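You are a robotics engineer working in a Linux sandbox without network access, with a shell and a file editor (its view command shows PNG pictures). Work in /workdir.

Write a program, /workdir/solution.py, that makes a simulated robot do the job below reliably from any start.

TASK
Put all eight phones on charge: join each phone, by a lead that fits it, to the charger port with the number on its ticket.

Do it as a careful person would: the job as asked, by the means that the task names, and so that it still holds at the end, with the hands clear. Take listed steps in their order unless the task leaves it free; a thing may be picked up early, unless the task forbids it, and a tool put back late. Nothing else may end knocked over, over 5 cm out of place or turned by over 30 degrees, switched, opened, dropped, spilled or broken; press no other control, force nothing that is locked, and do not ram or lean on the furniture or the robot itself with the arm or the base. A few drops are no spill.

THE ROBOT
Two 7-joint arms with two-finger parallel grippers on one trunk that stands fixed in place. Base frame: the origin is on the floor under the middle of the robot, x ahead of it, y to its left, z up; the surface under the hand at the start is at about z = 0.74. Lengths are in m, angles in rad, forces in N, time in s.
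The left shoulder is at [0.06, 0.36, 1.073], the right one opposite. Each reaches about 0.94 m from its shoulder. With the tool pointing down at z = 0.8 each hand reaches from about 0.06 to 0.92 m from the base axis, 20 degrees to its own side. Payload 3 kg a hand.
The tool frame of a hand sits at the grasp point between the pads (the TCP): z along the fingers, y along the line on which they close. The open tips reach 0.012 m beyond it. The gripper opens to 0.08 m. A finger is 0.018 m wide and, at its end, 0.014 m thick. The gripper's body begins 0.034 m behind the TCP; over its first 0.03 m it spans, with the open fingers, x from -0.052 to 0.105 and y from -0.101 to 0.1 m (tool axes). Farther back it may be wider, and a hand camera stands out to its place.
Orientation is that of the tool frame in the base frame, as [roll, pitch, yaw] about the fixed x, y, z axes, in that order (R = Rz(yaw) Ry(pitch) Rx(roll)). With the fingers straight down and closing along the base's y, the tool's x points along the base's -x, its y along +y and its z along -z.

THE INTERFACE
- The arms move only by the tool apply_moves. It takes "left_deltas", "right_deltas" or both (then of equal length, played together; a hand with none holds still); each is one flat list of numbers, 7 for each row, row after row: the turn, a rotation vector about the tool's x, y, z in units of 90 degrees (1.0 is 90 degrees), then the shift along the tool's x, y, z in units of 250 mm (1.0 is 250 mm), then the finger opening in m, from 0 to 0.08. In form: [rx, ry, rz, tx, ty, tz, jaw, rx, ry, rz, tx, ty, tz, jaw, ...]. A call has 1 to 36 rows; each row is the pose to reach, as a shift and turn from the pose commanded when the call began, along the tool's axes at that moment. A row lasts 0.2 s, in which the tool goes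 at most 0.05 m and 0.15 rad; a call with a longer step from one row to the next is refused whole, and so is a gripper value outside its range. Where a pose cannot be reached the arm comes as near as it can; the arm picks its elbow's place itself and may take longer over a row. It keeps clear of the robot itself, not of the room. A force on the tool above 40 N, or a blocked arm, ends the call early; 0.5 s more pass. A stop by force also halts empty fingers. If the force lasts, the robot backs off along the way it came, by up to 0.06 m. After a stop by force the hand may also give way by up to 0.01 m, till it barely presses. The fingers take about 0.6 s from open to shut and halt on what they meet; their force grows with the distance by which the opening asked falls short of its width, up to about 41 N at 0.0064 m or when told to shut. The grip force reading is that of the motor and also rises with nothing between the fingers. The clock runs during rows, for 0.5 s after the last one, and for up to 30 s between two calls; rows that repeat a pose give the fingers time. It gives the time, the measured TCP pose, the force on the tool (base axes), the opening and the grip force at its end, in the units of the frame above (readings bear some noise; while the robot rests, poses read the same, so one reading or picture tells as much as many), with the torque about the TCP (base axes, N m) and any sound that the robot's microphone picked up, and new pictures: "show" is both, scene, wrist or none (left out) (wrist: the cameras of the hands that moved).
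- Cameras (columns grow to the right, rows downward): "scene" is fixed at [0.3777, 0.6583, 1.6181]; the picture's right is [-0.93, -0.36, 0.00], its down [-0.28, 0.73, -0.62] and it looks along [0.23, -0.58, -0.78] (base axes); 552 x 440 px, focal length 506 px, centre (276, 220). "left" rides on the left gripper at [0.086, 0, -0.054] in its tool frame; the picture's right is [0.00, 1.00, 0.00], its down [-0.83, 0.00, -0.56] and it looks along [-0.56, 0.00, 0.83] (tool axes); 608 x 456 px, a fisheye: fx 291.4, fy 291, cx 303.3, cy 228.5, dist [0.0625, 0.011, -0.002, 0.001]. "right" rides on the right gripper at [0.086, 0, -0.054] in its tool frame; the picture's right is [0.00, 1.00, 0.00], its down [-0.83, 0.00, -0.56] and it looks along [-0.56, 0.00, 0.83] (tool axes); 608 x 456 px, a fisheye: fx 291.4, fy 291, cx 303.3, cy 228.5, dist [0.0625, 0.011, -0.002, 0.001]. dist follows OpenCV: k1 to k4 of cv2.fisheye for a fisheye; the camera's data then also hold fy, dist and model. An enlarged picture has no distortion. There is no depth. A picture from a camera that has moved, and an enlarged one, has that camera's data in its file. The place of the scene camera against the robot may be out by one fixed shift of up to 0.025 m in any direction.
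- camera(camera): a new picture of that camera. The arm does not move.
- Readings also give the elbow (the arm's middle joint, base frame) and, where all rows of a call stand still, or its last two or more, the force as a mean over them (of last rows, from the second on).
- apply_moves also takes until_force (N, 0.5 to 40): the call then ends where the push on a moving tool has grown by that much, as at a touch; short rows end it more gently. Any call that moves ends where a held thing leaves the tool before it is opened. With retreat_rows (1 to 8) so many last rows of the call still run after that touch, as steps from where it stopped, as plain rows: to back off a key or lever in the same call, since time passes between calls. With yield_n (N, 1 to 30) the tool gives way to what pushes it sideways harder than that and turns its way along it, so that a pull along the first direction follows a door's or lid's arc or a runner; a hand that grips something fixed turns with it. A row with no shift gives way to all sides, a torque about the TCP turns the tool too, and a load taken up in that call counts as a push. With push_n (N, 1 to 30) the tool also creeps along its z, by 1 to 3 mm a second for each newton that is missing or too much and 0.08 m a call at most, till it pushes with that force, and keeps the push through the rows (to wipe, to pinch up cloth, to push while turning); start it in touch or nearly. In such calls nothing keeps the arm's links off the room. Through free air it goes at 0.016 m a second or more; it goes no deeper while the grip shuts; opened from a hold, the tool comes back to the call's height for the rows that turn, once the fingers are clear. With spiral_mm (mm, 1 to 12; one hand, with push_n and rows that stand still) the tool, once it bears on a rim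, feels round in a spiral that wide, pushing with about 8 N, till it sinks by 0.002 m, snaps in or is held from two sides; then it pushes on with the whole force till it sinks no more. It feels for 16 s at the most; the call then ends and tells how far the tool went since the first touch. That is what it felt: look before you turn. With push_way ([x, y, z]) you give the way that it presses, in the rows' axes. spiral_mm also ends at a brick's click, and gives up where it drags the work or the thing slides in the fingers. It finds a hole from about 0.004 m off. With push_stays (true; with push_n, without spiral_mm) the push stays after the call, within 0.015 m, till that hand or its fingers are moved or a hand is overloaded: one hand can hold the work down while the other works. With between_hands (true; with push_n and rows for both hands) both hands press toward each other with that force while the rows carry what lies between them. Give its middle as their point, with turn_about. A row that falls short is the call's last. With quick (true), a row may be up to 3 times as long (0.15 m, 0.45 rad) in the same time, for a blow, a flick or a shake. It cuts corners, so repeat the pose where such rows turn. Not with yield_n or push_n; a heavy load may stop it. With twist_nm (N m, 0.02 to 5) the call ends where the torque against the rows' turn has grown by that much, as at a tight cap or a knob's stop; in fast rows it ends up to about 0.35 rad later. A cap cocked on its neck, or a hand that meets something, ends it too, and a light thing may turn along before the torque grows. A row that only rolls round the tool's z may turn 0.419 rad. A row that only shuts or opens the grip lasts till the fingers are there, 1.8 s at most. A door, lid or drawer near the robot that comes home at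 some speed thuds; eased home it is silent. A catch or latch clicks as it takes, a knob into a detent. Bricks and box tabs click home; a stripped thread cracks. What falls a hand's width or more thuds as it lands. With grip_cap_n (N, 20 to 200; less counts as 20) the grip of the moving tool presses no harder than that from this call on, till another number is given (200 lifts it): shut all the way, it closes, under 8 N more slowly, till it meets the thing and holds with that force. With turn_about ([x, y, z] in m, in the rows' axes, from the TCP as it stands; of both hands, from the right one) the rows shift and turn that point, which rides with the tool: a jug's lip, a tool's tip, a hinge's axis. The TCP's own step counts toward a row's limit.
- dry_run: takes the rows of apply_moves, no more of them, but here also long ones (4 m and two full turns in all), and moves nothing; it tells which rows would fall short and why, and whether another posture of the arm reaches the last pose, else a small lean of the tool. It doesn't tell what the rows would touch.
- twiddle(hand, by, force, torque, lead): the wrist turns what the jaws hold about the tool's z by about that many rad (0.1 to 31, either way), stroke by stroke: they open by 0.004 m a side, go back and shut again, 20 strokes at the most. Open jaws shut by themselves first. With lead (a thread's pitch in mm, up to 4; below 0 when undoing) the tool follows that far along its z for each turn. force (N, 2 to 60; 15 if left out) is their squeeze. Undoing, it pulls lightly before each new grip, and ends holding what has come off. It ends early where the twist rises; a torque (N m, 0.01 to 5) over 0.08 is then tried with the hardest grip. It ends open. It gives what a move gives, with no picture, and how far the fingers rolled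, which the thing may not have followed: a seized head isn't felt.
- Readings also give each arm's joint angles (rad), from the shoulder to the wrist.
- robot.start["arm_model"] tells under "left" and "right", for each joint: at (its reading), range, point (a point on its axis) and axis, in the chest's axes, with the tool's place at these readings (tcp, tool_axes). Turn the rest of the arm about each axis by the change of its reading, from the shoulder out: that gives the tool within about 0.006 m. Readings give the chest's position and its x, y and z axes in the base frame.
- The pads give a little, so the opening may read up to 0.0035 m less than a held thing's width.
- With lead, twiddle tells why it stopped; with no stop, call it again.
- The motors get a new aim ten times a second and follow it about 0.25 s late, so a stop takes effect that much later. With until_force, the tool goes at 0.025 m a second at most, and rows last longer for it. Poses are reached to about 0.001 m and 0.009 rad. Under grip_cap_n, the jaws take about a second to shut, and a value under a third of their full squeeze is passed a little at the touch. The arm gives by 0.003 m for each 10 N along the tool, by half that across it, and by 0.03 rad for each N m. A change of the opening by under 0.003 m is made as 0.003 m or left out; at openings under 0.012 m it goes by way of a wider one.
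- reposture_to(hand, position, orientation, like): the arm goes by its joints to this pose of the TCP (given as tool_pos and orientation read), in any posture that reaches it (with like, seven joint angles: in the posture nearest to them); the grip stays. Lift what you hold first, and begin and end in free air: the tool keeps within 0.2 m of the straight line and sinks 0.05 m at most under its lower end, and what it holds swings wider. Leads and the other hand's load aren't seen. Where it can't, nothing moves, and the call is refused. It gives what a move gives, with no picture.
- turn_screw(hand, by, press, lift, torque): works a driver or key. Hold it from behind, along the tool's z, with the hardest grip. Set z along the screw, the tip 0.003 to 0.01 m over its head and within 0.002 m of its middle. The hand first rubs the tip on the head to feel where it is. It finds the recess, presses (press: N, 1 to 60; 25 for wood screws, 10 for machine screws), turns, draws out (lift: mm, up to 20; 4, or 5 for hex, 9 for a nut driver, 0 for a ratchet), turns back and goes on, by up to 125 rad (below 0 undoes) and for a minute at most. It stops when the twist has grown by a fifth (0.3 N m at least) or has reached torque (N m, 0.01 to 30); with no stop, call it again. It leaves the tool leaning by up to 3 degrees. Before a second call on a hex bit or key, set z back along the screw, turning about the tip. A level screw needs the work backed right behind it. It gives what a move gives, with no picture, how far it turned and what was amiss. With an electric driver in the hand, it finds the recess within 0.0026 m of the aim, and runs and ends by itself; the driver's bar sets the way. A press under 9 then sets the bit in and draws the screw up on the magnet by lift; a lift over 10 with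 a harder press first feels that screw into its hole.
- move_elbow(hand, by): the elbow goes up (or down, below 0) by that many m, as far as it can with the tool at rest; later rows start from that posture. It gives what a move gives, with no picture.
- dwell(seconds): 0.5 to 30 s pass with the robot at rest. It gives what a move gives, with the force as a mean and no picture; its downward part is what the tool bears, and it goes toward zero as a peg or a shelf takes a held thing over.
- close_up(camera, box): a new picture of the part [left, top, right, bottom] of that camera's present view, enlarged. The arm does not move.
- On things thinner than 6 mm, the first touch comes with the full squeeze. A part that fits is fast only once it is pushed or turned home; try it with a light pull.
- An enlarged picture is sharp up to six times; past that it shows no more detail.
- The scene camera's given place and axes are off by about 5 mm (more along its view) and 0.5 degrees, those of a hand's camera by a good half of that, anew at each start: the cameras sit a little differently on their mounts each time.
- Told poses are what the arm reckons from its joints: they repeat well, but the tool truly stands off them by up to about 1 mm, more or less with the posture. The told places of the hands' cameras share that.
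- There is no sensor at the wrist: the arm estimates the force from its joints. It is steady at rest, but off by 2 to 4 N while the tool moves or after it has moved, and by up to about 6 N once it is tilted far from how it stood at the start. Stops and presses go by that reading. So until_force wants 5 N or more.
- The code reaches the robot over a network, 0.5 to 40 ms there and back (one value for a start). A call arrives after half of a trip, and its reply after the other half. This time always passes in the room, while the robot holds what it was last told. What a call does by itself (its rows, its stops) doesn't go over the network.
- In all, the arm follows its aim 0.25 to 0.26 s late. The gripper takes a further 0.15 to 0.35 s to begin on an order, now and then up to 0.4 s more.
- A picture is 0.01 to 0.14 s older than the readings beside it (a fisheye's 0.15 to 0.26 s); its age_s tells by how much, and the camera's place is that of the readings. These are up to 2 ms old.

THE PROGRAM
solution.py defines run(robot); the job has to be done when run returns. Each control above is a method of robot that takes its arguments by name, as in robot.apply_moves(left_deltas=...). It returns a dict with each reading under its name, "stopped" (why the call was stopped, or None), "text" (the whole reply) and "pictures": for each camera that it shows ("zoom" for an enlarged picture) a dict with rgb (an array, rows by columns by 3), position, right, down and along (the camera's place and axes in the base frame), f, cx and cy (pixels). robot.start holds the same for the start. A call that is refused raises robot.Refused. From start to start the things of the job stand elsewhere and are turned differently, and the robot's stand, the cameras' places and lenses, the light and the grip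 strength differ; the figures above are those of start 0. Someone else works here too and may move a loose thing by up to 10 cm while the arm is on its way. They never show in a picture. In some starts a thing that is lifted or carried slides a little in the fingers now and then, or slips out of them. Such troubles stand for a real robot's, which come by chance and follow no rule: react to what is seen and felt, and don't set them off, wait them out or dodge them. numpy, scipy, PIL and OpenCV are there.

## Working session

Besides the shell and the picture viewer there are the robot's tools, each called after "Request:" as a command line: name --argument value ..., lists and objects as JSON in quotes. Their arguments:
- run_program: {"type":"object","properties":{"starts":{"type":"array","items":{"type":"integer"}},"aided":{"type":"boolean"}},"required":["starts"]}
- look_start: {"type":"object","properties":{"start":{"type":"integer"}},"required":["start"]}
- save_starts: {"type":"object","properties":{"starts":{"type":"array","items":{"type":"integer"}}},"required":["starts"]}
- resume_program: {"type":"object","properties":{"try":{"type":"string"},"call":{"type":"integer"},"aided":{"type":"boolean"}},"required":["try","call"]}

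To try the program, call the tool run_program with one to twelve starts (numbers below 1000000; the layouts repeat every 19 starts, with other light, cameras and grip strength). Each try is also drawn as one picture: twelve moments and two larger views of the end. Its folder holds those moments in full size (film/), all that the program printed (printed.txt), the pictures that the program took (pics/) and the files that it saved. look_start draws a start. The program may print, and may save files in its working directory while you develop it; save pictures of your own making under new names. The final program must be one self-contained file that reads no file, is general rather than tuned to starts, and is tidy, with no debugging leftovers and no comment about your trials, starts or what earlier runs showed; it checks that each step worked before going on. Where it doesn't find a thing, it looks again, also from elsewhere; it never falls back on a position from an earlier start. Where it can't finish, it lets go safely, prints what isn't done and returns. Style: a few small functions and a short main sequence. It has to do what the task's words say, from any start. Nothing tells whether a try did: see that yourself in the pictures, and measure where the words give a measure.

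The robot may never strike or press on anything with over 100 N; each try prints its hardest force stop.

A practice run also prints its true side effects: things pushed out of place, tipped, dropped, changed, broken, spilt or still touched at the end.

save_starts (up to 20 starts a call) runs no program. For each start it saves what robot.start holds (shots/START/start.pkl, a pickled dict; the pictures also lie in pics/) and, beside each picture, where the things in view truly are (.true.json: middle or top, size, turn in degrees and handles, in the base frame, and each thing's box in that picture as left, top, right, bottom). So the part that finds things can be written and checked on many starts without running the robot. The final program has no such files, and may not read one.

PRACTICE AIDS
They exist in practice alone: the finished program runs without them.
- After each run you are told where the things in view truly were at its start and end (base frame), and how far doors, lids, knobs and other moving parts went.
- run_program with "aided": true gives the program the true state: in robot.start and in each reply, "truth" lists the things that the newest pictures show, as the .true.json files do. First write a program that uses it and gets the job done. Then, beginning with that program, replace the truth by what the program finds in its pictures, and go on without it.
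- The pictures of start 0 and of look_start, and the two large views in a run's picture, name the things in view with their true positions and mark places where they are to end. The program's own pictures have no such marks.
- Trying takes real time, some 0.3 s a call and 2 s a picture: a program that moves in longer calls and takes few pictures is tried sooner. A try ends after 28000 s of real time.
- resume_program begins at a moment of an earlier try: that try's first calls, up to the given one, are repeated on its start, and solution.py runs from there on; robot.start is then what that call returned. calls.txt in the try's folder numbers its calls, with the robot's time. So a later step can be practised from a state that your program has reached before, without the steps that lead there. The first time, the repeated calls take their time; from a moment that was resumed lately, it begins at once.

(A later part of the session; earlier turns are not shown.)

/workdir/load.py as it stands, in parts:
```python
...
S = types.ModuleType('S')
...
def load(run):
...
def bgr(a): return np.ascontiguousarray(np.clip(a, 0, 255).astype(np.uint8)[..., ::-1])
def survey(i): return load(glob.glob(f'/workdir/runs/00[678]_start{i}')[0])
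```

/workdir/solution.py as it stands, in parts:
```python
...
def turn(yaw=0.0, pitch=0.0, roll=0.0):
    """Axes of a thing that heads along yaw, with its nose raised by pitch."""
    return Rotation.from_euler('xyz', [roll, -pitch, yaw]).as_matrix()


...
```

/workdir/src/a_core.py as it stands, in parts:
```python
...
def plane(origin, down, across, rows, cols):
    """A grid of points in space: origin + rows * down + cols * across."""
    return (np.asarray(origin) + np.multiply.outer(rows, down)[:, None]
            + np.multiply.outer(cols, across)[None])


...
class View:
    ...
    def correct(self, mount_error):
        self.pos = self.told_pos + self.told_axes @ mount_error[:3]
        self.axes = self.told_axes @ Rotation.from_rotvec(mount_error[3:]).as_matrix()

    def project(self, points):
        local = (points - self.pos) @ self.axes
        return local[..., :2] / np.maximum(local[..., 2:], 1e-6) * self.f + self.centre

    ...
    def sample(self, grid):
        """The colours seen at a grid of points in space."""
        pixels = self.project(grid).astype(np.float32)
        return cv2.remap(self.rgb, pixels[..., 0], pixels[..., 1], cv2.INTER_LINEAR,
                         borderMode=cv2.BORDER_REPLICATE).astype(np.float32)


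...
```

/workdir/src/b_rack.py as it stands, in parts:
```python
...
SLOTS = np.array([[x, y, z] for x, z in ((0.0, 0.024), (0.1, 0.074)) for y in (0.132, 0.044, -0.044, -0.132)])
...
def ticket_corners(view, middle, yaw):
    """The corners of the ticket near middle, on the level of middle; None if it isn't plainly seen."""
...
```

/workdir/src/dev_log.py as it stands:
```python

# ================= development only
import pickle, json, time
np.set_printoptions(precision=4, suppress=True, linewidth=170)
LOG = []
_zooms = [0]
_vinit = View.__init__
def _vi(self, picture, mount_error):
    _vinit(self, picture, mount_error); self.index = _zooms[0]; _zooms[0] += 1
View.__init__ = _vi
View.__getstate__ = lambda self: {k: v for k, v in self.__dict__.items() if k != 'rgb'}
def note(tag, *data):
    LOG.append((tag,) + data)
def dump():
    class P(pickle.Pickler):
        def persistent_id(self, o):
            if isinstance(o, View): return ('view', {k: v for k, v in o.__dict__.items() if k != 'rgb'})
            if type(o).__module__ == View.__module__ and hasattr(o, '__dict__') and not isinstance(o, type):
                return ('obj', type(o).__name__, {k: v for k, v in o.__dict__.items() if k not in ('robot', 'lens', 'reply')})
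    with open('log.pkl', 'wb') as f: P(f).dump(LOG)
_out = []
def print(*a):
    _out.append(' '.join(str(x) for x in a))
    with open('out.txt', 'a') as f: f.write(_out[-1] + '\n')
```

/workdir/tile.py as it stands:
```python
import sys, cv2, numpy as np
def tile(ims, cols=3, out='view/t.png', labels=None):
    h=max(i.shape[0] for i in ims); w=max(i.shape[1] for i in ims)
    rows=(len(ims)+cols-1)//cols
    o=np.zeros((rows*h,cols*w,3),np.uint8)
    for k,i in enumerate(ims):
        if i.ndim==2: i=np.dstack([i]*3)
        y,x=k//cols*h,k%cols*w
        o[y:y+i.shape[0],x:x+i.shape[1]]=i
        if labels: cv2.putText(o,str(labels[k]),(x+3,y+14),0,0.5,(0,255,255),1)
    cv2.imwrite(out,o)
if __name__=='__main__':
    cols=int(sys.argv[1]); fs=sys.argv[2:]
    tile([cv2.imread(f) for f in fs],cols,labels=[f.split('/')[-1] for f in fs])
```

Request:
run_program --starts '[10,12,13,14,15,16,17,18]'

```text
start 10: the program ran to its end; ended at 67 s after 73 calls; force stops 0; side effects: none; picture: runs/008_start10/film.png
truly, at the start (base frame, m): short white lead middle [0.592, 0.246, 0.742]; white usb a plug middle [0.73, 0.251, 0.744], turned -66.0 degrees; white usb c plug middle [0.682, 0.195, 0.743], turned -66.0 degrees; short white lead middle [0.564, -0.309, 0.742]; white usb a plug middle [0.723, -0.294, 0.744], turned -90.0 degrees; white usb c plug middle [0.657, -0.327, 0.743], turned -90.0 degrees; short black lead middle [0.559, 0.462, 0.74]; black usb a plug middle [0.707, 0.402, 0.744], turned -117.0 degrees; black round plug middle [0.635, 0.403, 0.745], turned -117.0 degrees; short white lead middle [0.483, -0.365, 0.742]; white usb a plug middle [0.643, -0.356, 0.744], turned -92.0 degrees; white usb c plug middle [0.575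, -0.386, 0.743], turned -92.0 degrees; short white lead middle [0.462, 0.349, 0.742]; white usb a plug middle [0.621, 0.361, 0.744], turned -91.0 degrees; white usb c plug middle [0.555, 0.33, 0.743], turned -91.0 degrees; short black lead middle [0.556, -0.244, 0.742]
truly, at the end (base frame, m): short white lead middle [0.592, 0.246, 0.742]; white usb a plug middle [0.73, 0.251, 0.744], turned -66.0 degrees; white usb c plug middle [0.682, 0.195, 0.743], turned -66.0 degrees; short white lead middle [0.564, -0.309, 0.742]; white usb a plug middle [0.723, -0.294, 0.744], turned -90.0 degrees; white usb c plug middle [0.657, -0.327, 0.743], turned -90.0 degrees; short black lead middle [0.559, 0.462, 0.74]; black usb a plug middle [0.707, 0.402, 0.744], turned -117.0 degrees; black round plug middle [0.635, 0.403, 0.745], turned -117.0 degrees; short white lead middle [0.483, -0.365, 0.742]; white usb a plug middle [0.643, -0.356, 0.744], turned -92.0 degrees; white usb c plug middle [0.575, -0.386, 0.743], turned -92.0 degrees; short white lead middle [0.462, 0.349, 0.742]; white usb a plug middle [0.621, 0.361, 0.744], turned -91.0 degrees; white usb c plug middle [0.555, 0.33, 0.743], turned -91.0 degrees; short black lead middle [0.556, -0.244, 0.742]

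start 12: the program ran to its end; ended at 63 s after 73 calls; force stops 0; side effects: none; picture: runs/008_start12/film.png
truly, at the start (base frame, m): short white lead middle [0.412, 0.207, 0.742]; white usb a plug middle [0.558, 0.209, 0.744], turned -102.0 degrees; white usb c plug middle [0.516, 0.183, 0.743], turned -96.0 degrees; short white lead middle [0.307, -0.38, 0.742]; white usb a plug middle [0.462, -0.419, 0.744], turned -109.0 degrees; white usb c plug middle [0.389, -0.428, 0.743], turned -109.0 degrees; short black lead middle [0.298, 0.356, 0.739]; black usb a plug middle [0.441, 0.286, 0.744], turned -121.0 degrees; black round plug middle [0.369, 0.292, 0.745], turned -121.0 degrees; short white lead middle [0.289, -0.476, 0.741]; white usb a plug middle [0.448, -0.463, 0.744], turned -90.0 degrees; white usb c plug middle [0.382, -0.495, 0.743], turned -90.0 degrees; short white lead middle [0.299, 0.261, 0.742]; white usb a plug middle [0.46, 0.239, 0.744], turned -103.0 degrees; white usb c plug middle [0.372, 0.193, 0.744], turned -107.0 degrees; short black lead middle [0.46, -0.349, 0.742]
truly, at the end (base frame, m): short white lead middle [0.412, 0.207, 0.742]; white usb a plug middle [0.558, 0.209, 0.744], turned -102.0 degrees; white usb c plug middle [0.516, 0.183, 0.743], turned -96.0 degrees; short white lead middle [0.307, -0.38, 0.742]; white usb a plug middle [0.462, -0.419, 0.744], turned -109.0 degrees; white usb c plug middle [0.389, -0.428, 0.743], turned -109.0 degrees; short black lead middle [0.298, 0.356, 0.739]; black usb a plug middle [0.441, 0.286, 0.744], turned -121.0 degrees; black round plug middle [0.369, 0.292, 0.745], turned -121.0 degrees; short white lead middle [0.289, -0.476, 0.741];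 white usb a plug middle [0.448, -0.463, 0.744], turned -90.0 degrees; white usb c plug middle [0.382, -0.495, 0.743], turned -90.0 degrees; short white lead middle [0.299, 0.261, 0.742]; white usb a plug middle [0.46, 0.239, 0.744], turned -103.0 degrees; white usb c plug middle [0.372, 0.193, 0.744], turned -107.0 degrees; short black lead middle [0.46, -0.349, 0.742]

start 13: the program ran to its end; ended at 69 s after 73 calls; force stops 0; side effects: none; picture: runs/008_start13/film.png
truly, at the start (base frame, m): short white lead middle [0.668, 0.354, 0.745]; white usb a plug middle [0.825, 0.338, 0.744], turned -99.0 degrees; white usb c plug middle [0.754, 0.317, 0.743], turned -99.0 degrees; short white lead middle [0.577, -0.3, 0.743]; white usb a plug middle [0.73, -0.32, 0.744], turned -99.0 degrees; white usb c plug middle [0.672, -0.326, 0.743], turned -101.0 degrees; short black lead middle [0.541, 0.35, 0.742]; black usb a plug middle [0.699, 0.367, 0.744], turned -89.0 degrees; black round plug middle [0.635, 0.334, 0.745], turned -89.0 degrees; short white lead middle [0.606, -0.359, 0.742]; white usb a plug middle [0.765, -0.354, 0.744], turned -93.0 degrees; white usb c plug middle [0.698, -0.383, 0.743], turned -93.0 degrees; short white lead middle [0.606, 0.343, 0.745]; white usb a plug middle [0.763, 0.364, 0.744], turned -91.0 degrees; white usb c plug middle [0.696, 0.333, 0.743], turned -91.0 degrees; short black lead middle [0.602, -0.259, 0.743]
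truly, at the end (base frame, m): short white lead middle [0.668, 0.354, 0.745]; white usb a plug middle [0.825, 0.338, 0.744], turned -99.0 degrees; white usb c plug middle [0.754, 0.317, 0.743], turned -99.0 degrees; short white lead middle [0.577, -0.3, 0.743]; white usb a plug middle [0.73, -0.32, 0.744], turned -99.0 degrees; white usb c plug middle [0.672, -0.326, 0.743], turned -101.0 degrees; short black lead middle [0.541, 0.35, 0.742]; black usb a plug middle [0.699, 0.367, 0.744], turned -89.0 degrees; black round plug middle [0.635, 0.334, 0.745], turned -89.0 degrees; short white lead middle [0.606, -0.359, 0.742]; white usb a plug middle [0.765, -0.354, 0.744], turned -93.0 degrees; white usb c plug middle [0.698, -0.383, 0.743], turned -93.0 degrees; short white lead middle [0.606, 0.343, 0.745]; white usb a plug middle [0.763, 0.364, 0.744], turned -91.0 degrees; white usb c plug middle [0.696, 0.333, 0.743], turned -91.0 degrees; short black lead middle [0.602, -0.259, 0.743]

start 14: the program ran to its end; ended at 67 s after 73 calls; force stops 0; side effects: none; picture: runs/008_start14/film.png
truly, at the start (base frame, m): short white lead middle [0.6, 0.245, 0.742]; white usb a plug middle [0.76, 0.254, 0.744], turned -97.0 degrees; white usb c plug middle [0.69, 0.231, 0.743], turned -97.0 degrees; short white lead middle [0.532, -0.378, 0.742]; white usb a plug middle [0.689, -0.349, 0.744], turned -85.0 degrees; white usb c plug middle [0.626, -0.387, 0.743], turned -85.0 degrees; short black lead middle [0.556, 0.39, 0.742]; black usb a plug middle [0.713, 0.359, 0.744], turned -106.0 degrees; black round plug middle [0.641, 0.346, 0.745], turned -106.0 degrees; short white lead middle [0.531, -0.419, 0.742]; white usb a plug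 middle [0.69, -0.399, 0.744], turned -97.0 degrees; white usb c plug middle [0.62, -0.423, 0.743], turned -97.0 degrees; short white lead middle [0.542, 0.335, 0.742]; white usb a plug middle [0.693, 0.282, 0.744], turned -114.0 degrees; white usb c plug middle [0.619, 0.28, 0.743], turned -114.0 degrees; short black lead middle [0.462, -0.311, 0.741]
truly, at the end (base frame, m): short white lead middle [0.6, 0.245, 0.742]; white usb a plug middle [0.76, 0.254, 0.744], turned -97.0 degrees; white usb c plug middle [0.69, 0.231, 0.743], turned -97.0 degrees; short white lead middle [0.532, -0.378, 0.742]; white usb a plug middle [0.689, -0.349, 0.744], turned -85.0 degrees; white usb c plug middle [0.626, -0.387, 0.743], turned -85.0 degrees; short black lead middle [0.556, 0.39, 0.742]; black usb a plug middle [0.713, 0.359, 0.744], turned -106.0 degrees; black round plug middle [0.641, 0.346, 0.745], turned -106.0 degrees; short white lead middle [0.531, -0.419, 0.742]; white usb a plug middle [0.69, -0.399, 0.744], turned -97.0 degrees; white usb c plug middle [0.62, -0.423, 0.743], turned -97.0 degrees; short white lead middle [0.542, 0.335, 0.742]; white usb a plug middle [0.693, 0.282, 0.744], turned -114.0 degrees; white usb c plug middle [0.619, 0.28, 0.743], turned -114.0 degrees; short black lead middle [0.462, -0.311, 0.741]

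start 15: the program ran to its end; ended at 68 s after 73 calls; force stops 0; side effects: none; picture: runs/008_start15/film.png
truly, at the start (base frame, m): short white lead middle [0.609, 0.307, 0.742]; white usb a plug middle [0.769, 0.309, 0.744], turned -94.0 degrees; white usb c plug middle [0.701, 0.282, 0.743], turned -94.0 degrees; short white lead middle [0.62, -0.316, 0.742]; white usb a plug middle [0.77, -0.26, 0.744], turned -74.0 degrees; white usb c plug middle [0.715, -0.309, 0.743], turned -75.0 degrees; short black lead middle [0.675, 0.43, 0.742]; black usb a plug middle [0.833, 0.411, 0.744], turned -102.0 degrees; black round plug middle [0.763, 0.393, 0.745], turned -102.0 degrees; short white lead middle [0.681, -0.299, 0.743]; white usb a plug middle [0.832, -0.337, 0.744], turned -105.0 degrees; white usb c plug middle [0.76, -0.351, 0.743], turned -105.0 degrees; short white lead middle [0.573, 0.36, 0.742]; white usb a plug middle [0.732, 0.356, 0.744], turned -96.0 degrees; white usb c plug middle [0.663, 0.331, 0.743], turned -96.0 degrees; short black lead middle [0.492, -0.215, 0.741]
truly, at the end (base frame, m): short white lead middle [0.609, 0.307, 0.742]; white usb a plug middle [0.769, 0.309, 0.744], turned -94.0 degrees; white usb c plug middle [0.701, 0.282, 0.743], turned -94.0 degrees; short white lead middle [0.62, -0.316, 0.742]; white usb a plug middle [0.77, -0.26, 0.744], turned -74.0 degrees; white usb c plug middle [0.715, -0.309, 0.743], turned -75.0 degrees; short black lead middle [0.675, 0.43, 0.742]; black usb a plug middle [0.833, 0.411, 0.744], turned -102.0 degrees; black round plug middle [0.763, 0.393, 0.745], turned -102.0 degrees; short white lead middle [0.681, -0.299, 0.743]; white usb a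 plug middle [0.832, -0.337, 0.744], turned -105.0 degrees; white usb c plug middle [0.76, -0.351, 0.743], turned -105.0 degrees; short white lead middle [0.573, 0.36, 0.742]; white usb a plug middle [0.732, 0.356, 0.744], turned -96.0 degrees; white usb c plug middle [0.663, 0.331, 0.743], turned -96.0 degrees; short black lead middle [0.492, -0.215, 0.741]

start 16: the program ran to its end; ended at 66 s after 73 calls; force stops 0; side effects: none; picture: runs/008_start16/film.png
truly, at the start (base frame, m): short white lead middle [0.493, 0.206, 0.742]; white usb a plug middle [0.648, 0.21, 0.744], turned -93.0 degrees; white usb c plug middle [0.589, 0.184, 0.743], turned -95.0 degrees; short white lead middle [0.524, -0.391, 0.743]; white usb a plug middle [0.677, -0.417, 0.744], turned -98.0 degrees; white usb c plug middle [0.616, -0.426, 0.743], turned -108.0 degrees; short black lead middle [0.408, 0.317, 0.742]; black usb a plug middle [0.568, 0.324, 0.744], turned -93.0 degrees; black round plug middle [0.502, 0.294, 0.745], turned -93.0 degrees; short white lead middle [0.448, -0.479, 0.742]; white usb a plug middle [0.607, -0.475, 0.744], turned -94.0 degrees; white usb c plug middle [0.539, -0.503, 0.743], turned -94.0 degrees; short white lead middle [0.448, 0.248, 0.743]; white usb a plug middle [0.608, 0.287, 0.744], turned -81.0 degrees; white usb c plug middle [0.533, 0.247, 0.744], turned -69.0 degrees; short black lead middle [0.544, -0.337, 0.742]
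truly, at the end (base frame, m): short white lead middle [0.493, 0.206, 0.742]; white usb a plug middle [0.648, 0.21, 0.744], turned -93.0 degrees; white usb c plug middle [0.589, 0.184, 0.743], turned -95.0 degrees; short white lead middle [0.524, -0.391, 0.743]; white usb a plug middle [0.677, -0.417, 0.744], turned -98.0 degrees; white usb c plug middle [0.616, -0.426, 0.743], turned -108.0 degrees; short black lead middle [0.408, 0.317, 0.742]; black usb a plug middle [0.568, 0.324, 0.744], turned -93.0 degrees; black round plug middle [0.502, 0.294, 0.745], turned -93.0 degrees; short white lead middle [0.448, -0.479, 0.742]; white usb a plug middle [0.607, -0.475, 0.744], turned -94.0 degrees; white usb c plug middle [0.539, -0.503, 0.743], turned -94.0 degrees; short white lead middle [0.448, 0.248, 0.743]; white usb a plug middle [0.608, 0.287, 0.744], turned -81.0 degrees; white usb c plug middle [0.533, 0.247, 0.744], turned -69.0 degrees; short black lead middle [0.544, -0.337, 0.742]

start 17: the program ran to its end; ended at 68 s after 73 calls; force stops 0; side effects: none; picture: runs/008_start17/film.png
truly, at the start (base frame, m): short white lead middle [0.545, 0.275, 0.742]; white usb a plug middle [0.699, 0.315, 0.744], turned -81.0 degrees; white usb c plug middle [0.639, 0.272, 0.743], turned -81.0 degrees; short white lead middle [0.459, -0.278, 0.742]; white usb a plug middle [0.616, -0.308, 0.744], turned -106.0 degrees; white usb c plug middle [0.544, -0.321, 0.743], turned -106.0 degrees; short black lead middle [0.507, 0.438, 0.742]; black usb a plug middle [0.659, 0.391, 0.744], turned -112.0 degrees; black round plug middle [0.587, 0.386, 0.745], turned -112.0 degrees; short white lead middle [0.49, -0.354, 0.744]; white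 usb a plug middle [0.65, -0.354, 0.744], turned -107.0 degrees; white usb c plug middle [0.577, -0.365, 0.743], turned -107.0 degrees; short white lead middle [0.412, 0.374, 0.742]; white usb a plug middle [0.568, 0.342, 0.744], turned -106.0 degrees; white usb c plug middle [0.495, 0.33, 0.743], turned -106.0 degrees; short black lead middle [0.431, -0.232, 0.743]
truly, at the end (base frame, m): short white lead middle [0.545, 0.275, 0.742]; white usb a plug middle [0.699, 0.315, 0.744], turned -81.0 degrees; white usb c plug middle [0.639, 0.272, 0.743], turned -81.0 degrees; short white lead middle [0.459, -0.278, 0.742]; white usb a plug middle [0.616, -0.308, 0.744], turned -106.0 degrees; white usb c plug middle [0.544, -0.321, 0.743], turned -106.0 degrees; short black lead middle [0.507, 0.438, 0.742]; black usb a plug middle [0.659, 0.391, 0.744], turned -112.0 degrees; black round plug middle [0.587, 0.386, 0.745], turned -112.0 degrees; short white lead middle [0.49, -0.354, 0.744]; white usb a plug middle [0.65, -0.354, 0.744], turned -107.0 degrees; white usb c plug middle [0.577, -0.365, 0.743], turned -107.0 degrees; short white lead middle [0.412, 0.374, 0.742]; white usb a plug middle [0.568, 0.342, 0.744], turned -106.0 degrees; white usb c plug middle [0.495, 0.33, 0.743], turned -106.0 degrees; short black lead middle [0.431, -0.232, 0.743]

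start 18: the program ran to its end; ended at 66 s after 73 calls; force stops 0; side effects: none; picture: runs/008_start18/film.png
truly, at the start (base frame, m): short white lead middle [0.602, 0.335, 0.743]; white usb a plug middle [0.751, 0.288, 0.744], turned -108.0 degrees; white usb c plug middle [0.677, 0.279, 0.743], turned -108.0 degrees; short white lead middle [0.616, -0.288, 0.742]; white usb a plug middle [0.775, -0.278, 0.744], turned -91.0 degrees; white usb c plug middle [0.708, -0.309, 0.743], turned -91.0 degrees; short black lead middle [0.48, 0.471, 0.736]; black usb a plug middle [0.626, 0.409, 0.744], turned -118.0 degrees; black round plug middle [0.554, 0.411, 0.745], turned -118.0 degrees; short white lead middle [0.53, -0.345, 0.742]; white usb a plug middle [0.689, -0.357, 0.744], turned -99.0 degrees; white usb c plug middle [0.619, -0.378, 0.743], turned -99.0 degrees; short white lead middle [0.464, 0.347, 0.742]; white usb a plug middle [0.624, 0.345, 0.744], turned -96.0 degrees; white usb c plug middle [0.554, 0.322, 0.744], turned -94.0 degrees; short black lead middle [0.554, -0.269, 0.742]
truly, at the end (base frame, m): short white lead middle [0.602, 0.335, 0.743]; white usb a plug middle [0.751, 0.288, 0.744], turned -108.0 degrees; white usb c plug middle [0.677, 0.279, 0.743], turned -108.0 degrees; short white lead middle [0.616, -0.288, 0.742]; white usb a plug middle [0.775, -0.278, 0.744], turned -91.0 degrees; white usb c plug middle [0.708, -0.309, 0.743], turned -91.0 degrees; short black lead middle [0.48, 0.471, 0.736]; black usb a plug middle [0.626, 0.409, 0.744], turned -118.0 degrees; black round plug middle [0.554, 0.411, 0.745], turned -118.0 degrees; short white lead middle [0.53, -0.345, 0.742]; white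 usb a plug middle [0.689, -0.357, 0.744], turned -99.0 degrees; white usb c plug middle [0.619, -0.378, 0.743], turned -99.0 degrees; short white lead middle [0.464, 0.347, 0.742]; white usb a plug middle [0.624, 0.345, 0.744], turned -96.0 degrees; white usb c plug middle [0.554, 0.322, 0.744], turned -94.0 degrees; short black lead middle [0.554, -0.269, 0.742]
```

```bash
cd /workdir
cat >> src/b_rack.py <<'EOF'

def fit_mounts(sightings):
    """Both cameras' mount errors and the tickets' corners, from (hand, view, ticket, corners) sightings."""
    hand, ticket = (np.array([s[i] for s in sightings]) for i in (0, 2))
    pos, axes = np.array([s[1].told_pos for s in sightings]), np.array([s[1].told_axes for s in sightings])
    rays = np.array([(s[3] - s[1].pos) @ s[1].axes for s in sightings])
    rays /= np.linalg.norm(rays, axis=2, keepdims=True)

    def misses(x):
        errors, corners = x[:12].reshape(2, 6), x[12:].reshape(8, 4, 3)
        local = (corners[ticket] - pos[:, None]) @ axes - errors[hand, None, :3]
        local = local @ Rotation.from_rotvec(errors[:, 3:]).as_matrix()[hand]
        return np.r_[np.cross(rays, local).ravel(), 0.03 * x[:12]]

    guess = [np.median([s[3] for s in sightings if s[2] == i], axis=0) for i in range(8)]
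    fit = least_squares(misses, np.r_[np.zeros(12), np.ravel(guess)], loss='soft_l1', f_scale=0.0002, x_scale=0.001)
    return fit.x[:12].reshape(2, 6), fit.x[12:].reshape(8, 4, 3), np.median(abs(fit.fun))
EOF
cat > cal_all.py <<'EOF'
from load import *
import json, time
out={}
for i in range(19):
    L=survey(i); _,v,score,origin,yaw=L[0]
    tickets=origin+(S.SLOTS+S.TICKET_AT)@S.turn(yaw).T
    sg=[]
    for e in L:
        if e[0]=='cal':
            for k,t in enumerate(tickets):
                c=S.ticket_corners(e[2],t,yaw)
                if c is not None: sg.append((int(e[1]=='right'),e[2],k,c))
    t0=time.time(); err,cor,res=S.fit_mounts(sg); mid=cor.mean(1)
    o=(mid-S.SLOTS).mean(0); yw=np.polyfit((S.SLOTS[:,1]),mid[:,0]-S.SLOTS[:,0],1)[0]
    print(i,round(score),len(sg),o,'yaw',round(-yw,4),'res',round(res*1e3,3),(err*1e3).round(1).ravel())
    if i in(0,5,12): print(((mid-S.SLOTS-o)*1e3).round(1).T)
    out[i]=(err,cor,o)
pickle.dump(out,open('cal_all.pkl','wb'))
EOF
python3 cal_all.py
```

```text
0 70 90 [ 0.5614 -0.0237  0.7515] yaw 0.0008 res 0.104 [-0.5  0.5 -3.5  5.9  2.8 -5.6 -1.6  3.7 -1.2  3.8  1.4 -1.6]
[[-0.1 -0.  -0.   0.2 -0.1 -0.1  0.   0.1]
 [-0.3  0.1  0.   0.  -0.1  0.   0.1  0.1]
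 [-1.  -1.3  3.8 -1.3 -1.3  3.8 -1.3 -1.4]]
1 70 94 [ 0.6105 -0.0251  0.7513] yaw 0.0003 res 0.09 [-1.9  2.4 -4.  -0.1 -0.4 -2.7  0.2 -0.  -1.7  6.1  0.5  5.9]
2 68 88 [ 0.4101 -0.0254  0.7512] yaw -0.002 res 0.099 [-1.9 -1.2  2.1 -1.4 -4.7  6.2  1.   1.4  1.  -2.3 -3.1  0.3]
3 74 94 [ 0.5118 -0.0745  0.7512] yaw -0.0005 res 0.071 [-0.3 -1.1 -1.4 -1.9 -1.1 -0.3  0.4  1.8  3.1  0.5  0.7 -2.4]
4 68 84 [ 0.5104 -0.0257  0.7508] yaw 0.0023 res 0.115 [ 1.  -1.2 -8.5 -5.2 -0.2  1.2  1.8  0.2  0.1  7.6  5.6  1.4]
5 74 90 [ 0.4621 -0.0245  0.7503] yaw 0.0006 res 0.112 [ 0.8 -0.9  6.9  1.1  2.2  0.8  0.3  0.6  2.2  2.7  2.8 -2.7]
[[-0.2 -0.2 -0.2 -0.1  0.1  0.1  0.2  0.3]
 [ 0.2  0.2  0.  -0.2  0.2  0.  -0.1 -0.3]
 [-0.7 -0.9  3.8 -1.7 -1.   3.8 -1.4 -1.8]]
6 67 93 [ 0.4605 -0.0749  0.7511] yaw 0.0012 res 0.09 [-1.8  3.   1.3  2.4  4.5  2.6 -0.6  2.   2.2  3.1  7.2 -2.6]
7 64 89 [ 0.6114 -0.0256  0.7513] yaw -0.0005 res 0.127 [ 1.4 -4.4 -5.4  5.5 -0.8  4.4 -1.7  1.4  0.9  0.7 -1.6  3.6]
8 68 94 [ 0.5096 -0.0238  0.7508] yaw 0.0009 res 0.093 [-0.3 -1.3 -2.5 -2.9  6.1 -1.2  1.3 -2.8  2.  -7.5  4.4  3.7]
9 68 90 [ 0.4618 -0.0754  0.7513] yaw -0.0018 res 0.115 [ 1.  -0.2  2.9 -1.1  0.9  6.6 -2.6  0.1  3.1  1.4  0.1  4.7]
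10 76 91 [ 0.5119 -0.0263  0.7512] yaw -0.002 res 0.113 [ 3.6  4.3  5.3  4.  -1.5  7.   0.2  2.6 -2.6  4.1 -1.5  1.4]
11 48 79 [ 0.4107 -0.1243  0.7514] yaw 0.0061 res 0.126 [ 0.5 -1.9 -2.8  2.5  7.1 -4.9 -0.4 -2.2  1.9  2.8  1.6 -1.6]
12 61 90 [ 0.4113 -0.1236  0.7515] yaw 0.0023 res 0.103 [ 1.3 -3.3 -4.7 -3.5  0.3  4.3  2.  -3.2  1.7  1.4  2.5 -1.8]
[[-0.1  0.   0.1  0.4 -0.4 -0.3 -0.   0.2]
 [-0.4 -0.   0.1  0.1 -0.2  0.   0.2  0.2]
 [-1.  -1.2  3.6 -1.6 -1.1  3.9 -1.3 -1.4]]
13 69 82 [ 0.6113 -0.0261  0.7505] yaw -0.0024 res 0.123 [-3.   0.4  7.5 -4.2  4.5  2.9 -2.   2.6 -1.5 -3.4 -9.2  2.1]
14 73 93 [ 0.5617 -0.0745  0.7518] yaw 0.0023 res 0.099 [-1.1  3.4 -0.8  0.1  1.8 -7.3 -2.6  1.1 -5.4  0.7  3.4  0.8]
15 70 93 [ 0.6108 -0.0266  0.7516] yaw -0.0007 res 0.116 [ 3.2  2.2 -1.9  0.1 -3.2 -3.1  0.3  3.6 -0.1 -4.4 -2.6  1.7]
16 73 94 [ 0.5108 -0.1245  0.7515] yaw 0.0005 res 0.107 [-2.2  3.   1.2 -1.2 -0.2 -0.5 -1.3  1.2 -0.3 -0.1  9.2  0.7]
17 67 88 [ 0.5104 -0.0251  0.7515] yaw -0.0002 res 0.11 [ 0.6  0.6 -5.5  3.7  1.9 -1.6  2.4 -0.9 -3.1  4.1 -5.7 -1.6]
18 75 93 [ 0.5609 -0.026   0.7514] yaw -0.0002 res 0.12 [ -0.2  -1.6  -0.1   3.1 -10.4  -2.6   0.8  -2.7  -2.1   6.2  -6.8   2.3]
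```

```bash
cd /workdir; cat > pano.py <<'EOF'
from load import *
CAL=pickle.load(open('cal_all.pkl','rb'))
def panos(i):
    L=survey(i); err,cor,o=CAL[i]; origin=np.array([o[0]-0.0365,o[1],0.74]); out=[]
    for e in L:
        if e[0]=='pano':
            for v in e[2]: v.correct(err[int(e[1]=='right')])
            out.append((1 if e[1]=='left' else -1,e[2]))
    return origin,out
def stitch(views,grid):
    im=np.zeros(grid.shape,np.float32); w=np.zeros(grid.shape[:2],np.float32)+1e-6
    for v in views:
        px=v.project(grid); k=np.clip(np.minimum(px,607-px).min(-1),0,40).astype(np.float32)
        im+=v.sample(grid)*k[...,None]; w+=k
    return im/w[...,None]
if __name__=='__main__':
    import sys
    ims=[];lab=[]
    for i in map(int,sys.argv[2:]):
        origin,ps=panos(i); r=float(sys.argv[1])
        for s,vs in (ps[0],ps[2]):
            ys=np.arange(0.54,0.12,-r) if s>0 else np.arange(-0.12,-0.54,-r)
            ims.append(bgr(stitch(vs,S.plane(origin+[0,0,0.003],[1,0,0],[0,1,0],np.arange(0.29,-0.2,-r),ys)))); lab.append(i)
    tile(ims,4,labels=lab)
EOF
python3 pano.py 0.00085 0 1 2 4 5 7
```

```text
(no output)
```

View /workdir/view/t.png

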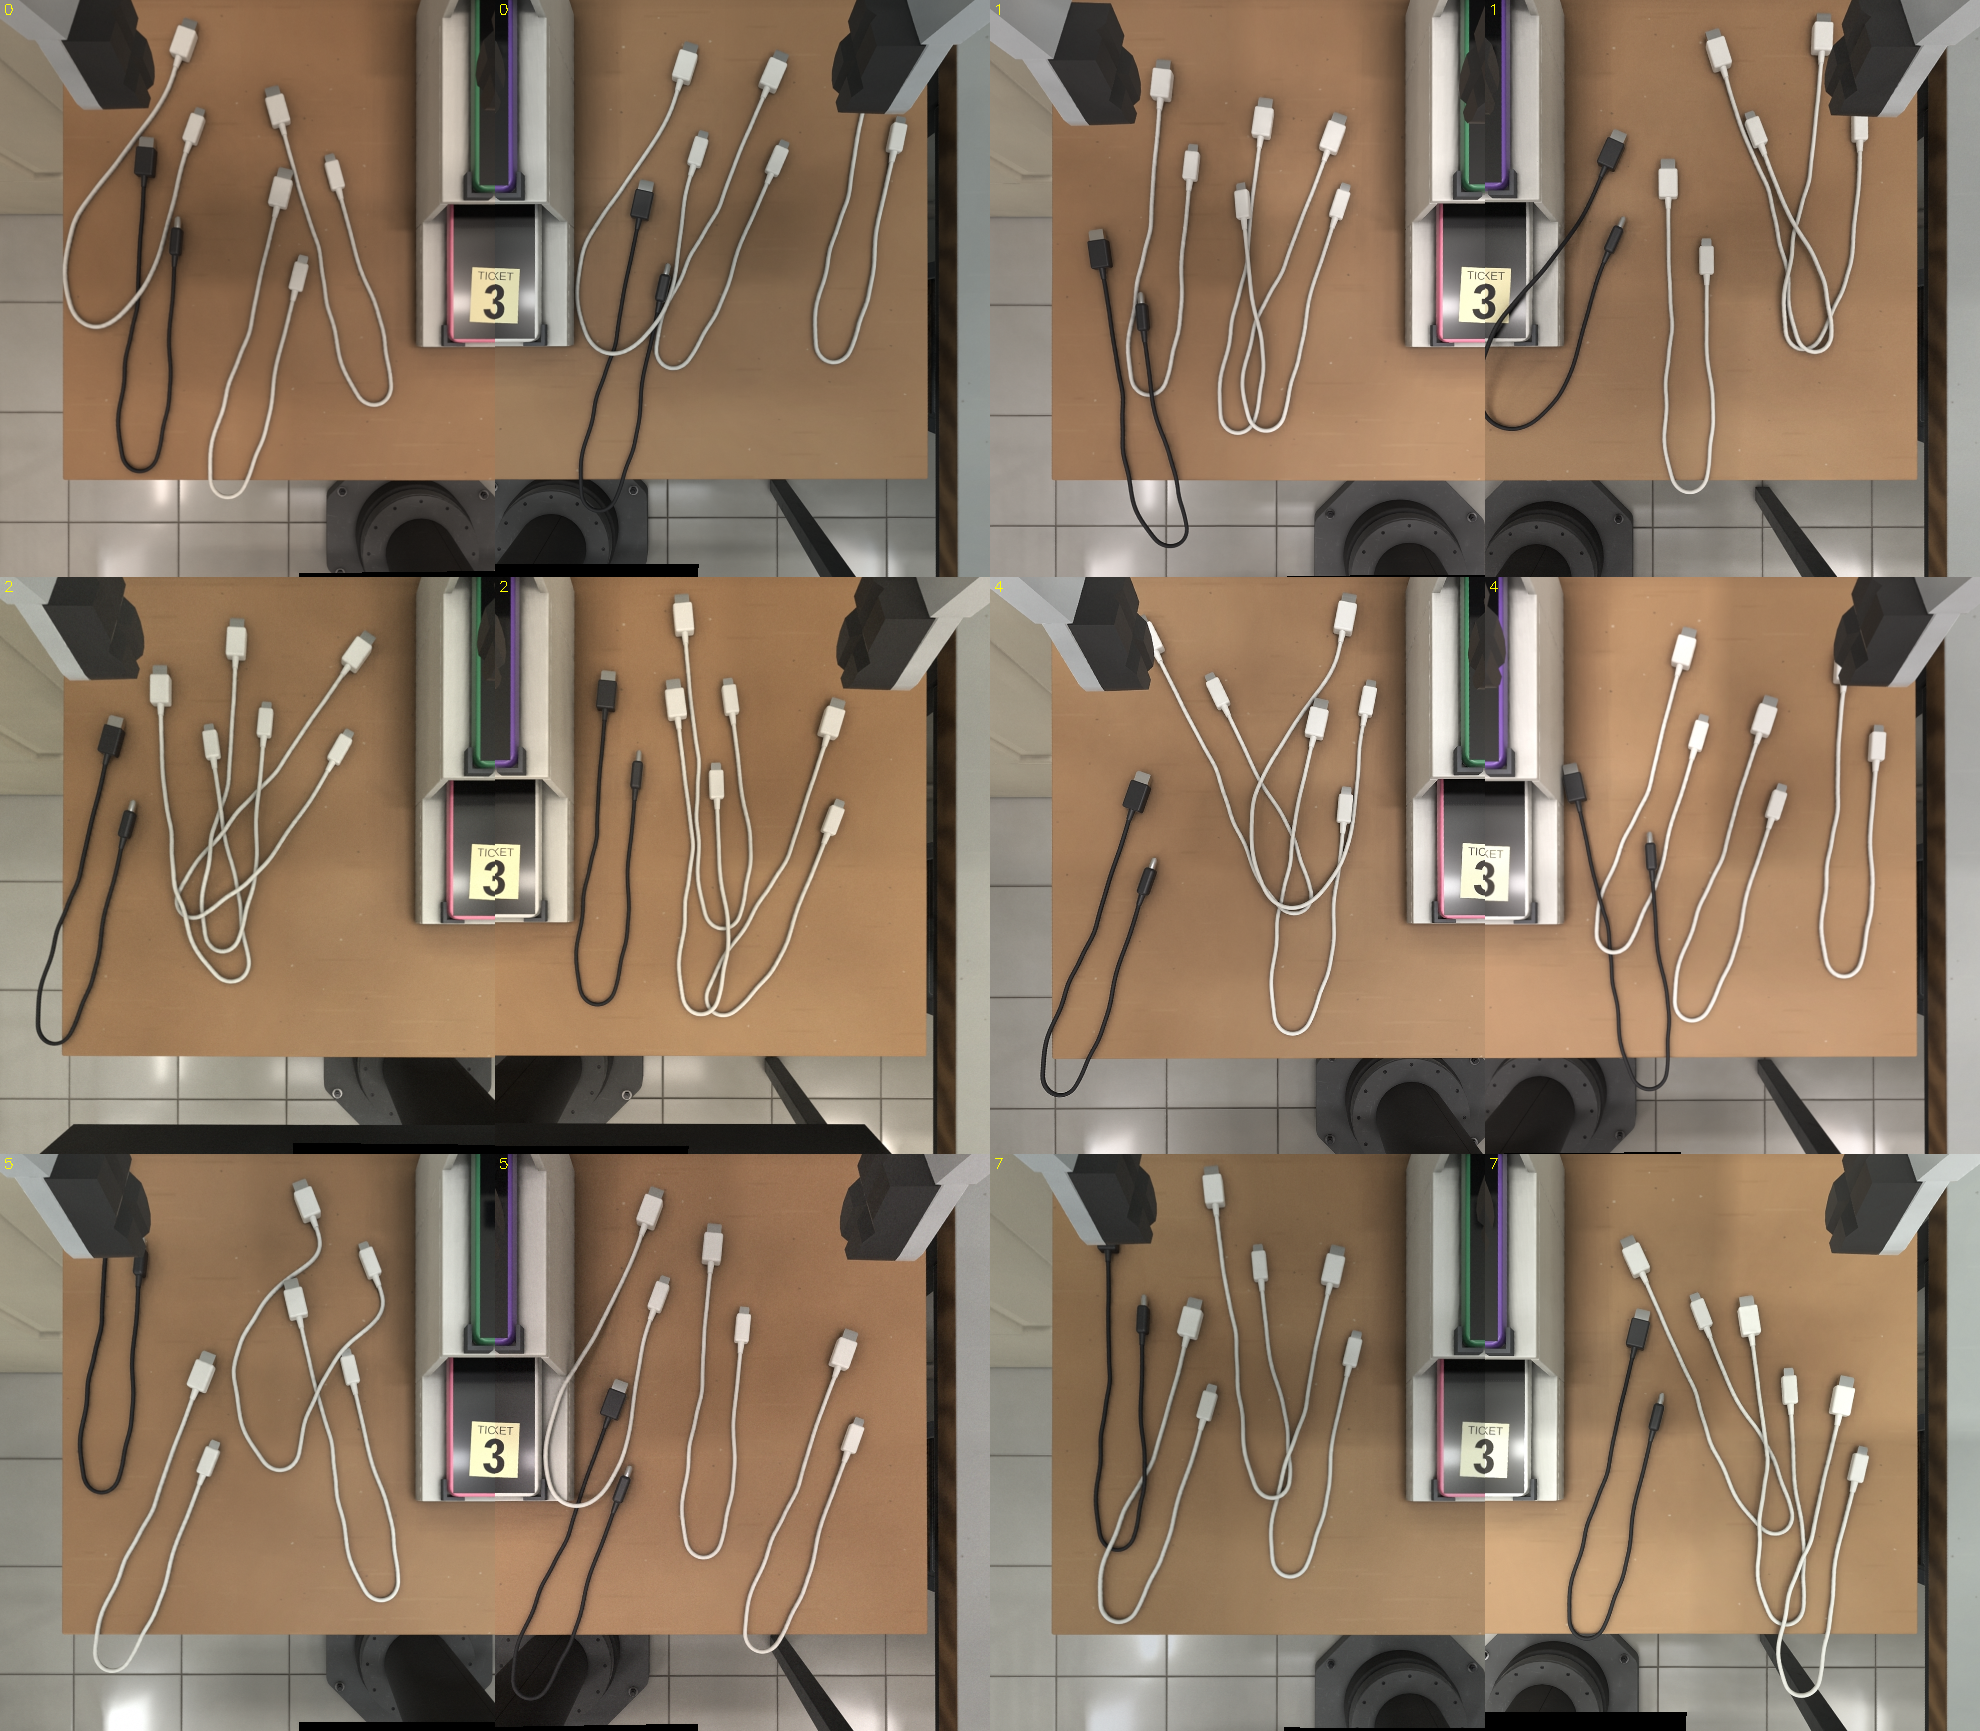

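```bash
cd /workdir; python3 - <<'EOF'
from pano import *
ims=[];lab=[]
for i,k,x0,y0 in ((2,0,0.09,0.42),(4,0,0.11,0.36),(7,2,0.0,-0.3),(1,2,0.14,-0.32),(1,0,0.1,0.38),(2,2,0.06,-0.24)):
    origin,ps=panos(i); r=0.00026; s,vs=ps[k]
    im=stitch(vs,S.plane(origin+[0,0,0.003],[1,0,0],[0,1,0],np.arange(x0,x0-0.18,-r),np.arange(y0,y0-0.13,-r)))
    ims.append(bgr(im)); lab.append(i)
tile(ims,3,labels=lab)
EOF
```

```text
(no output)
```

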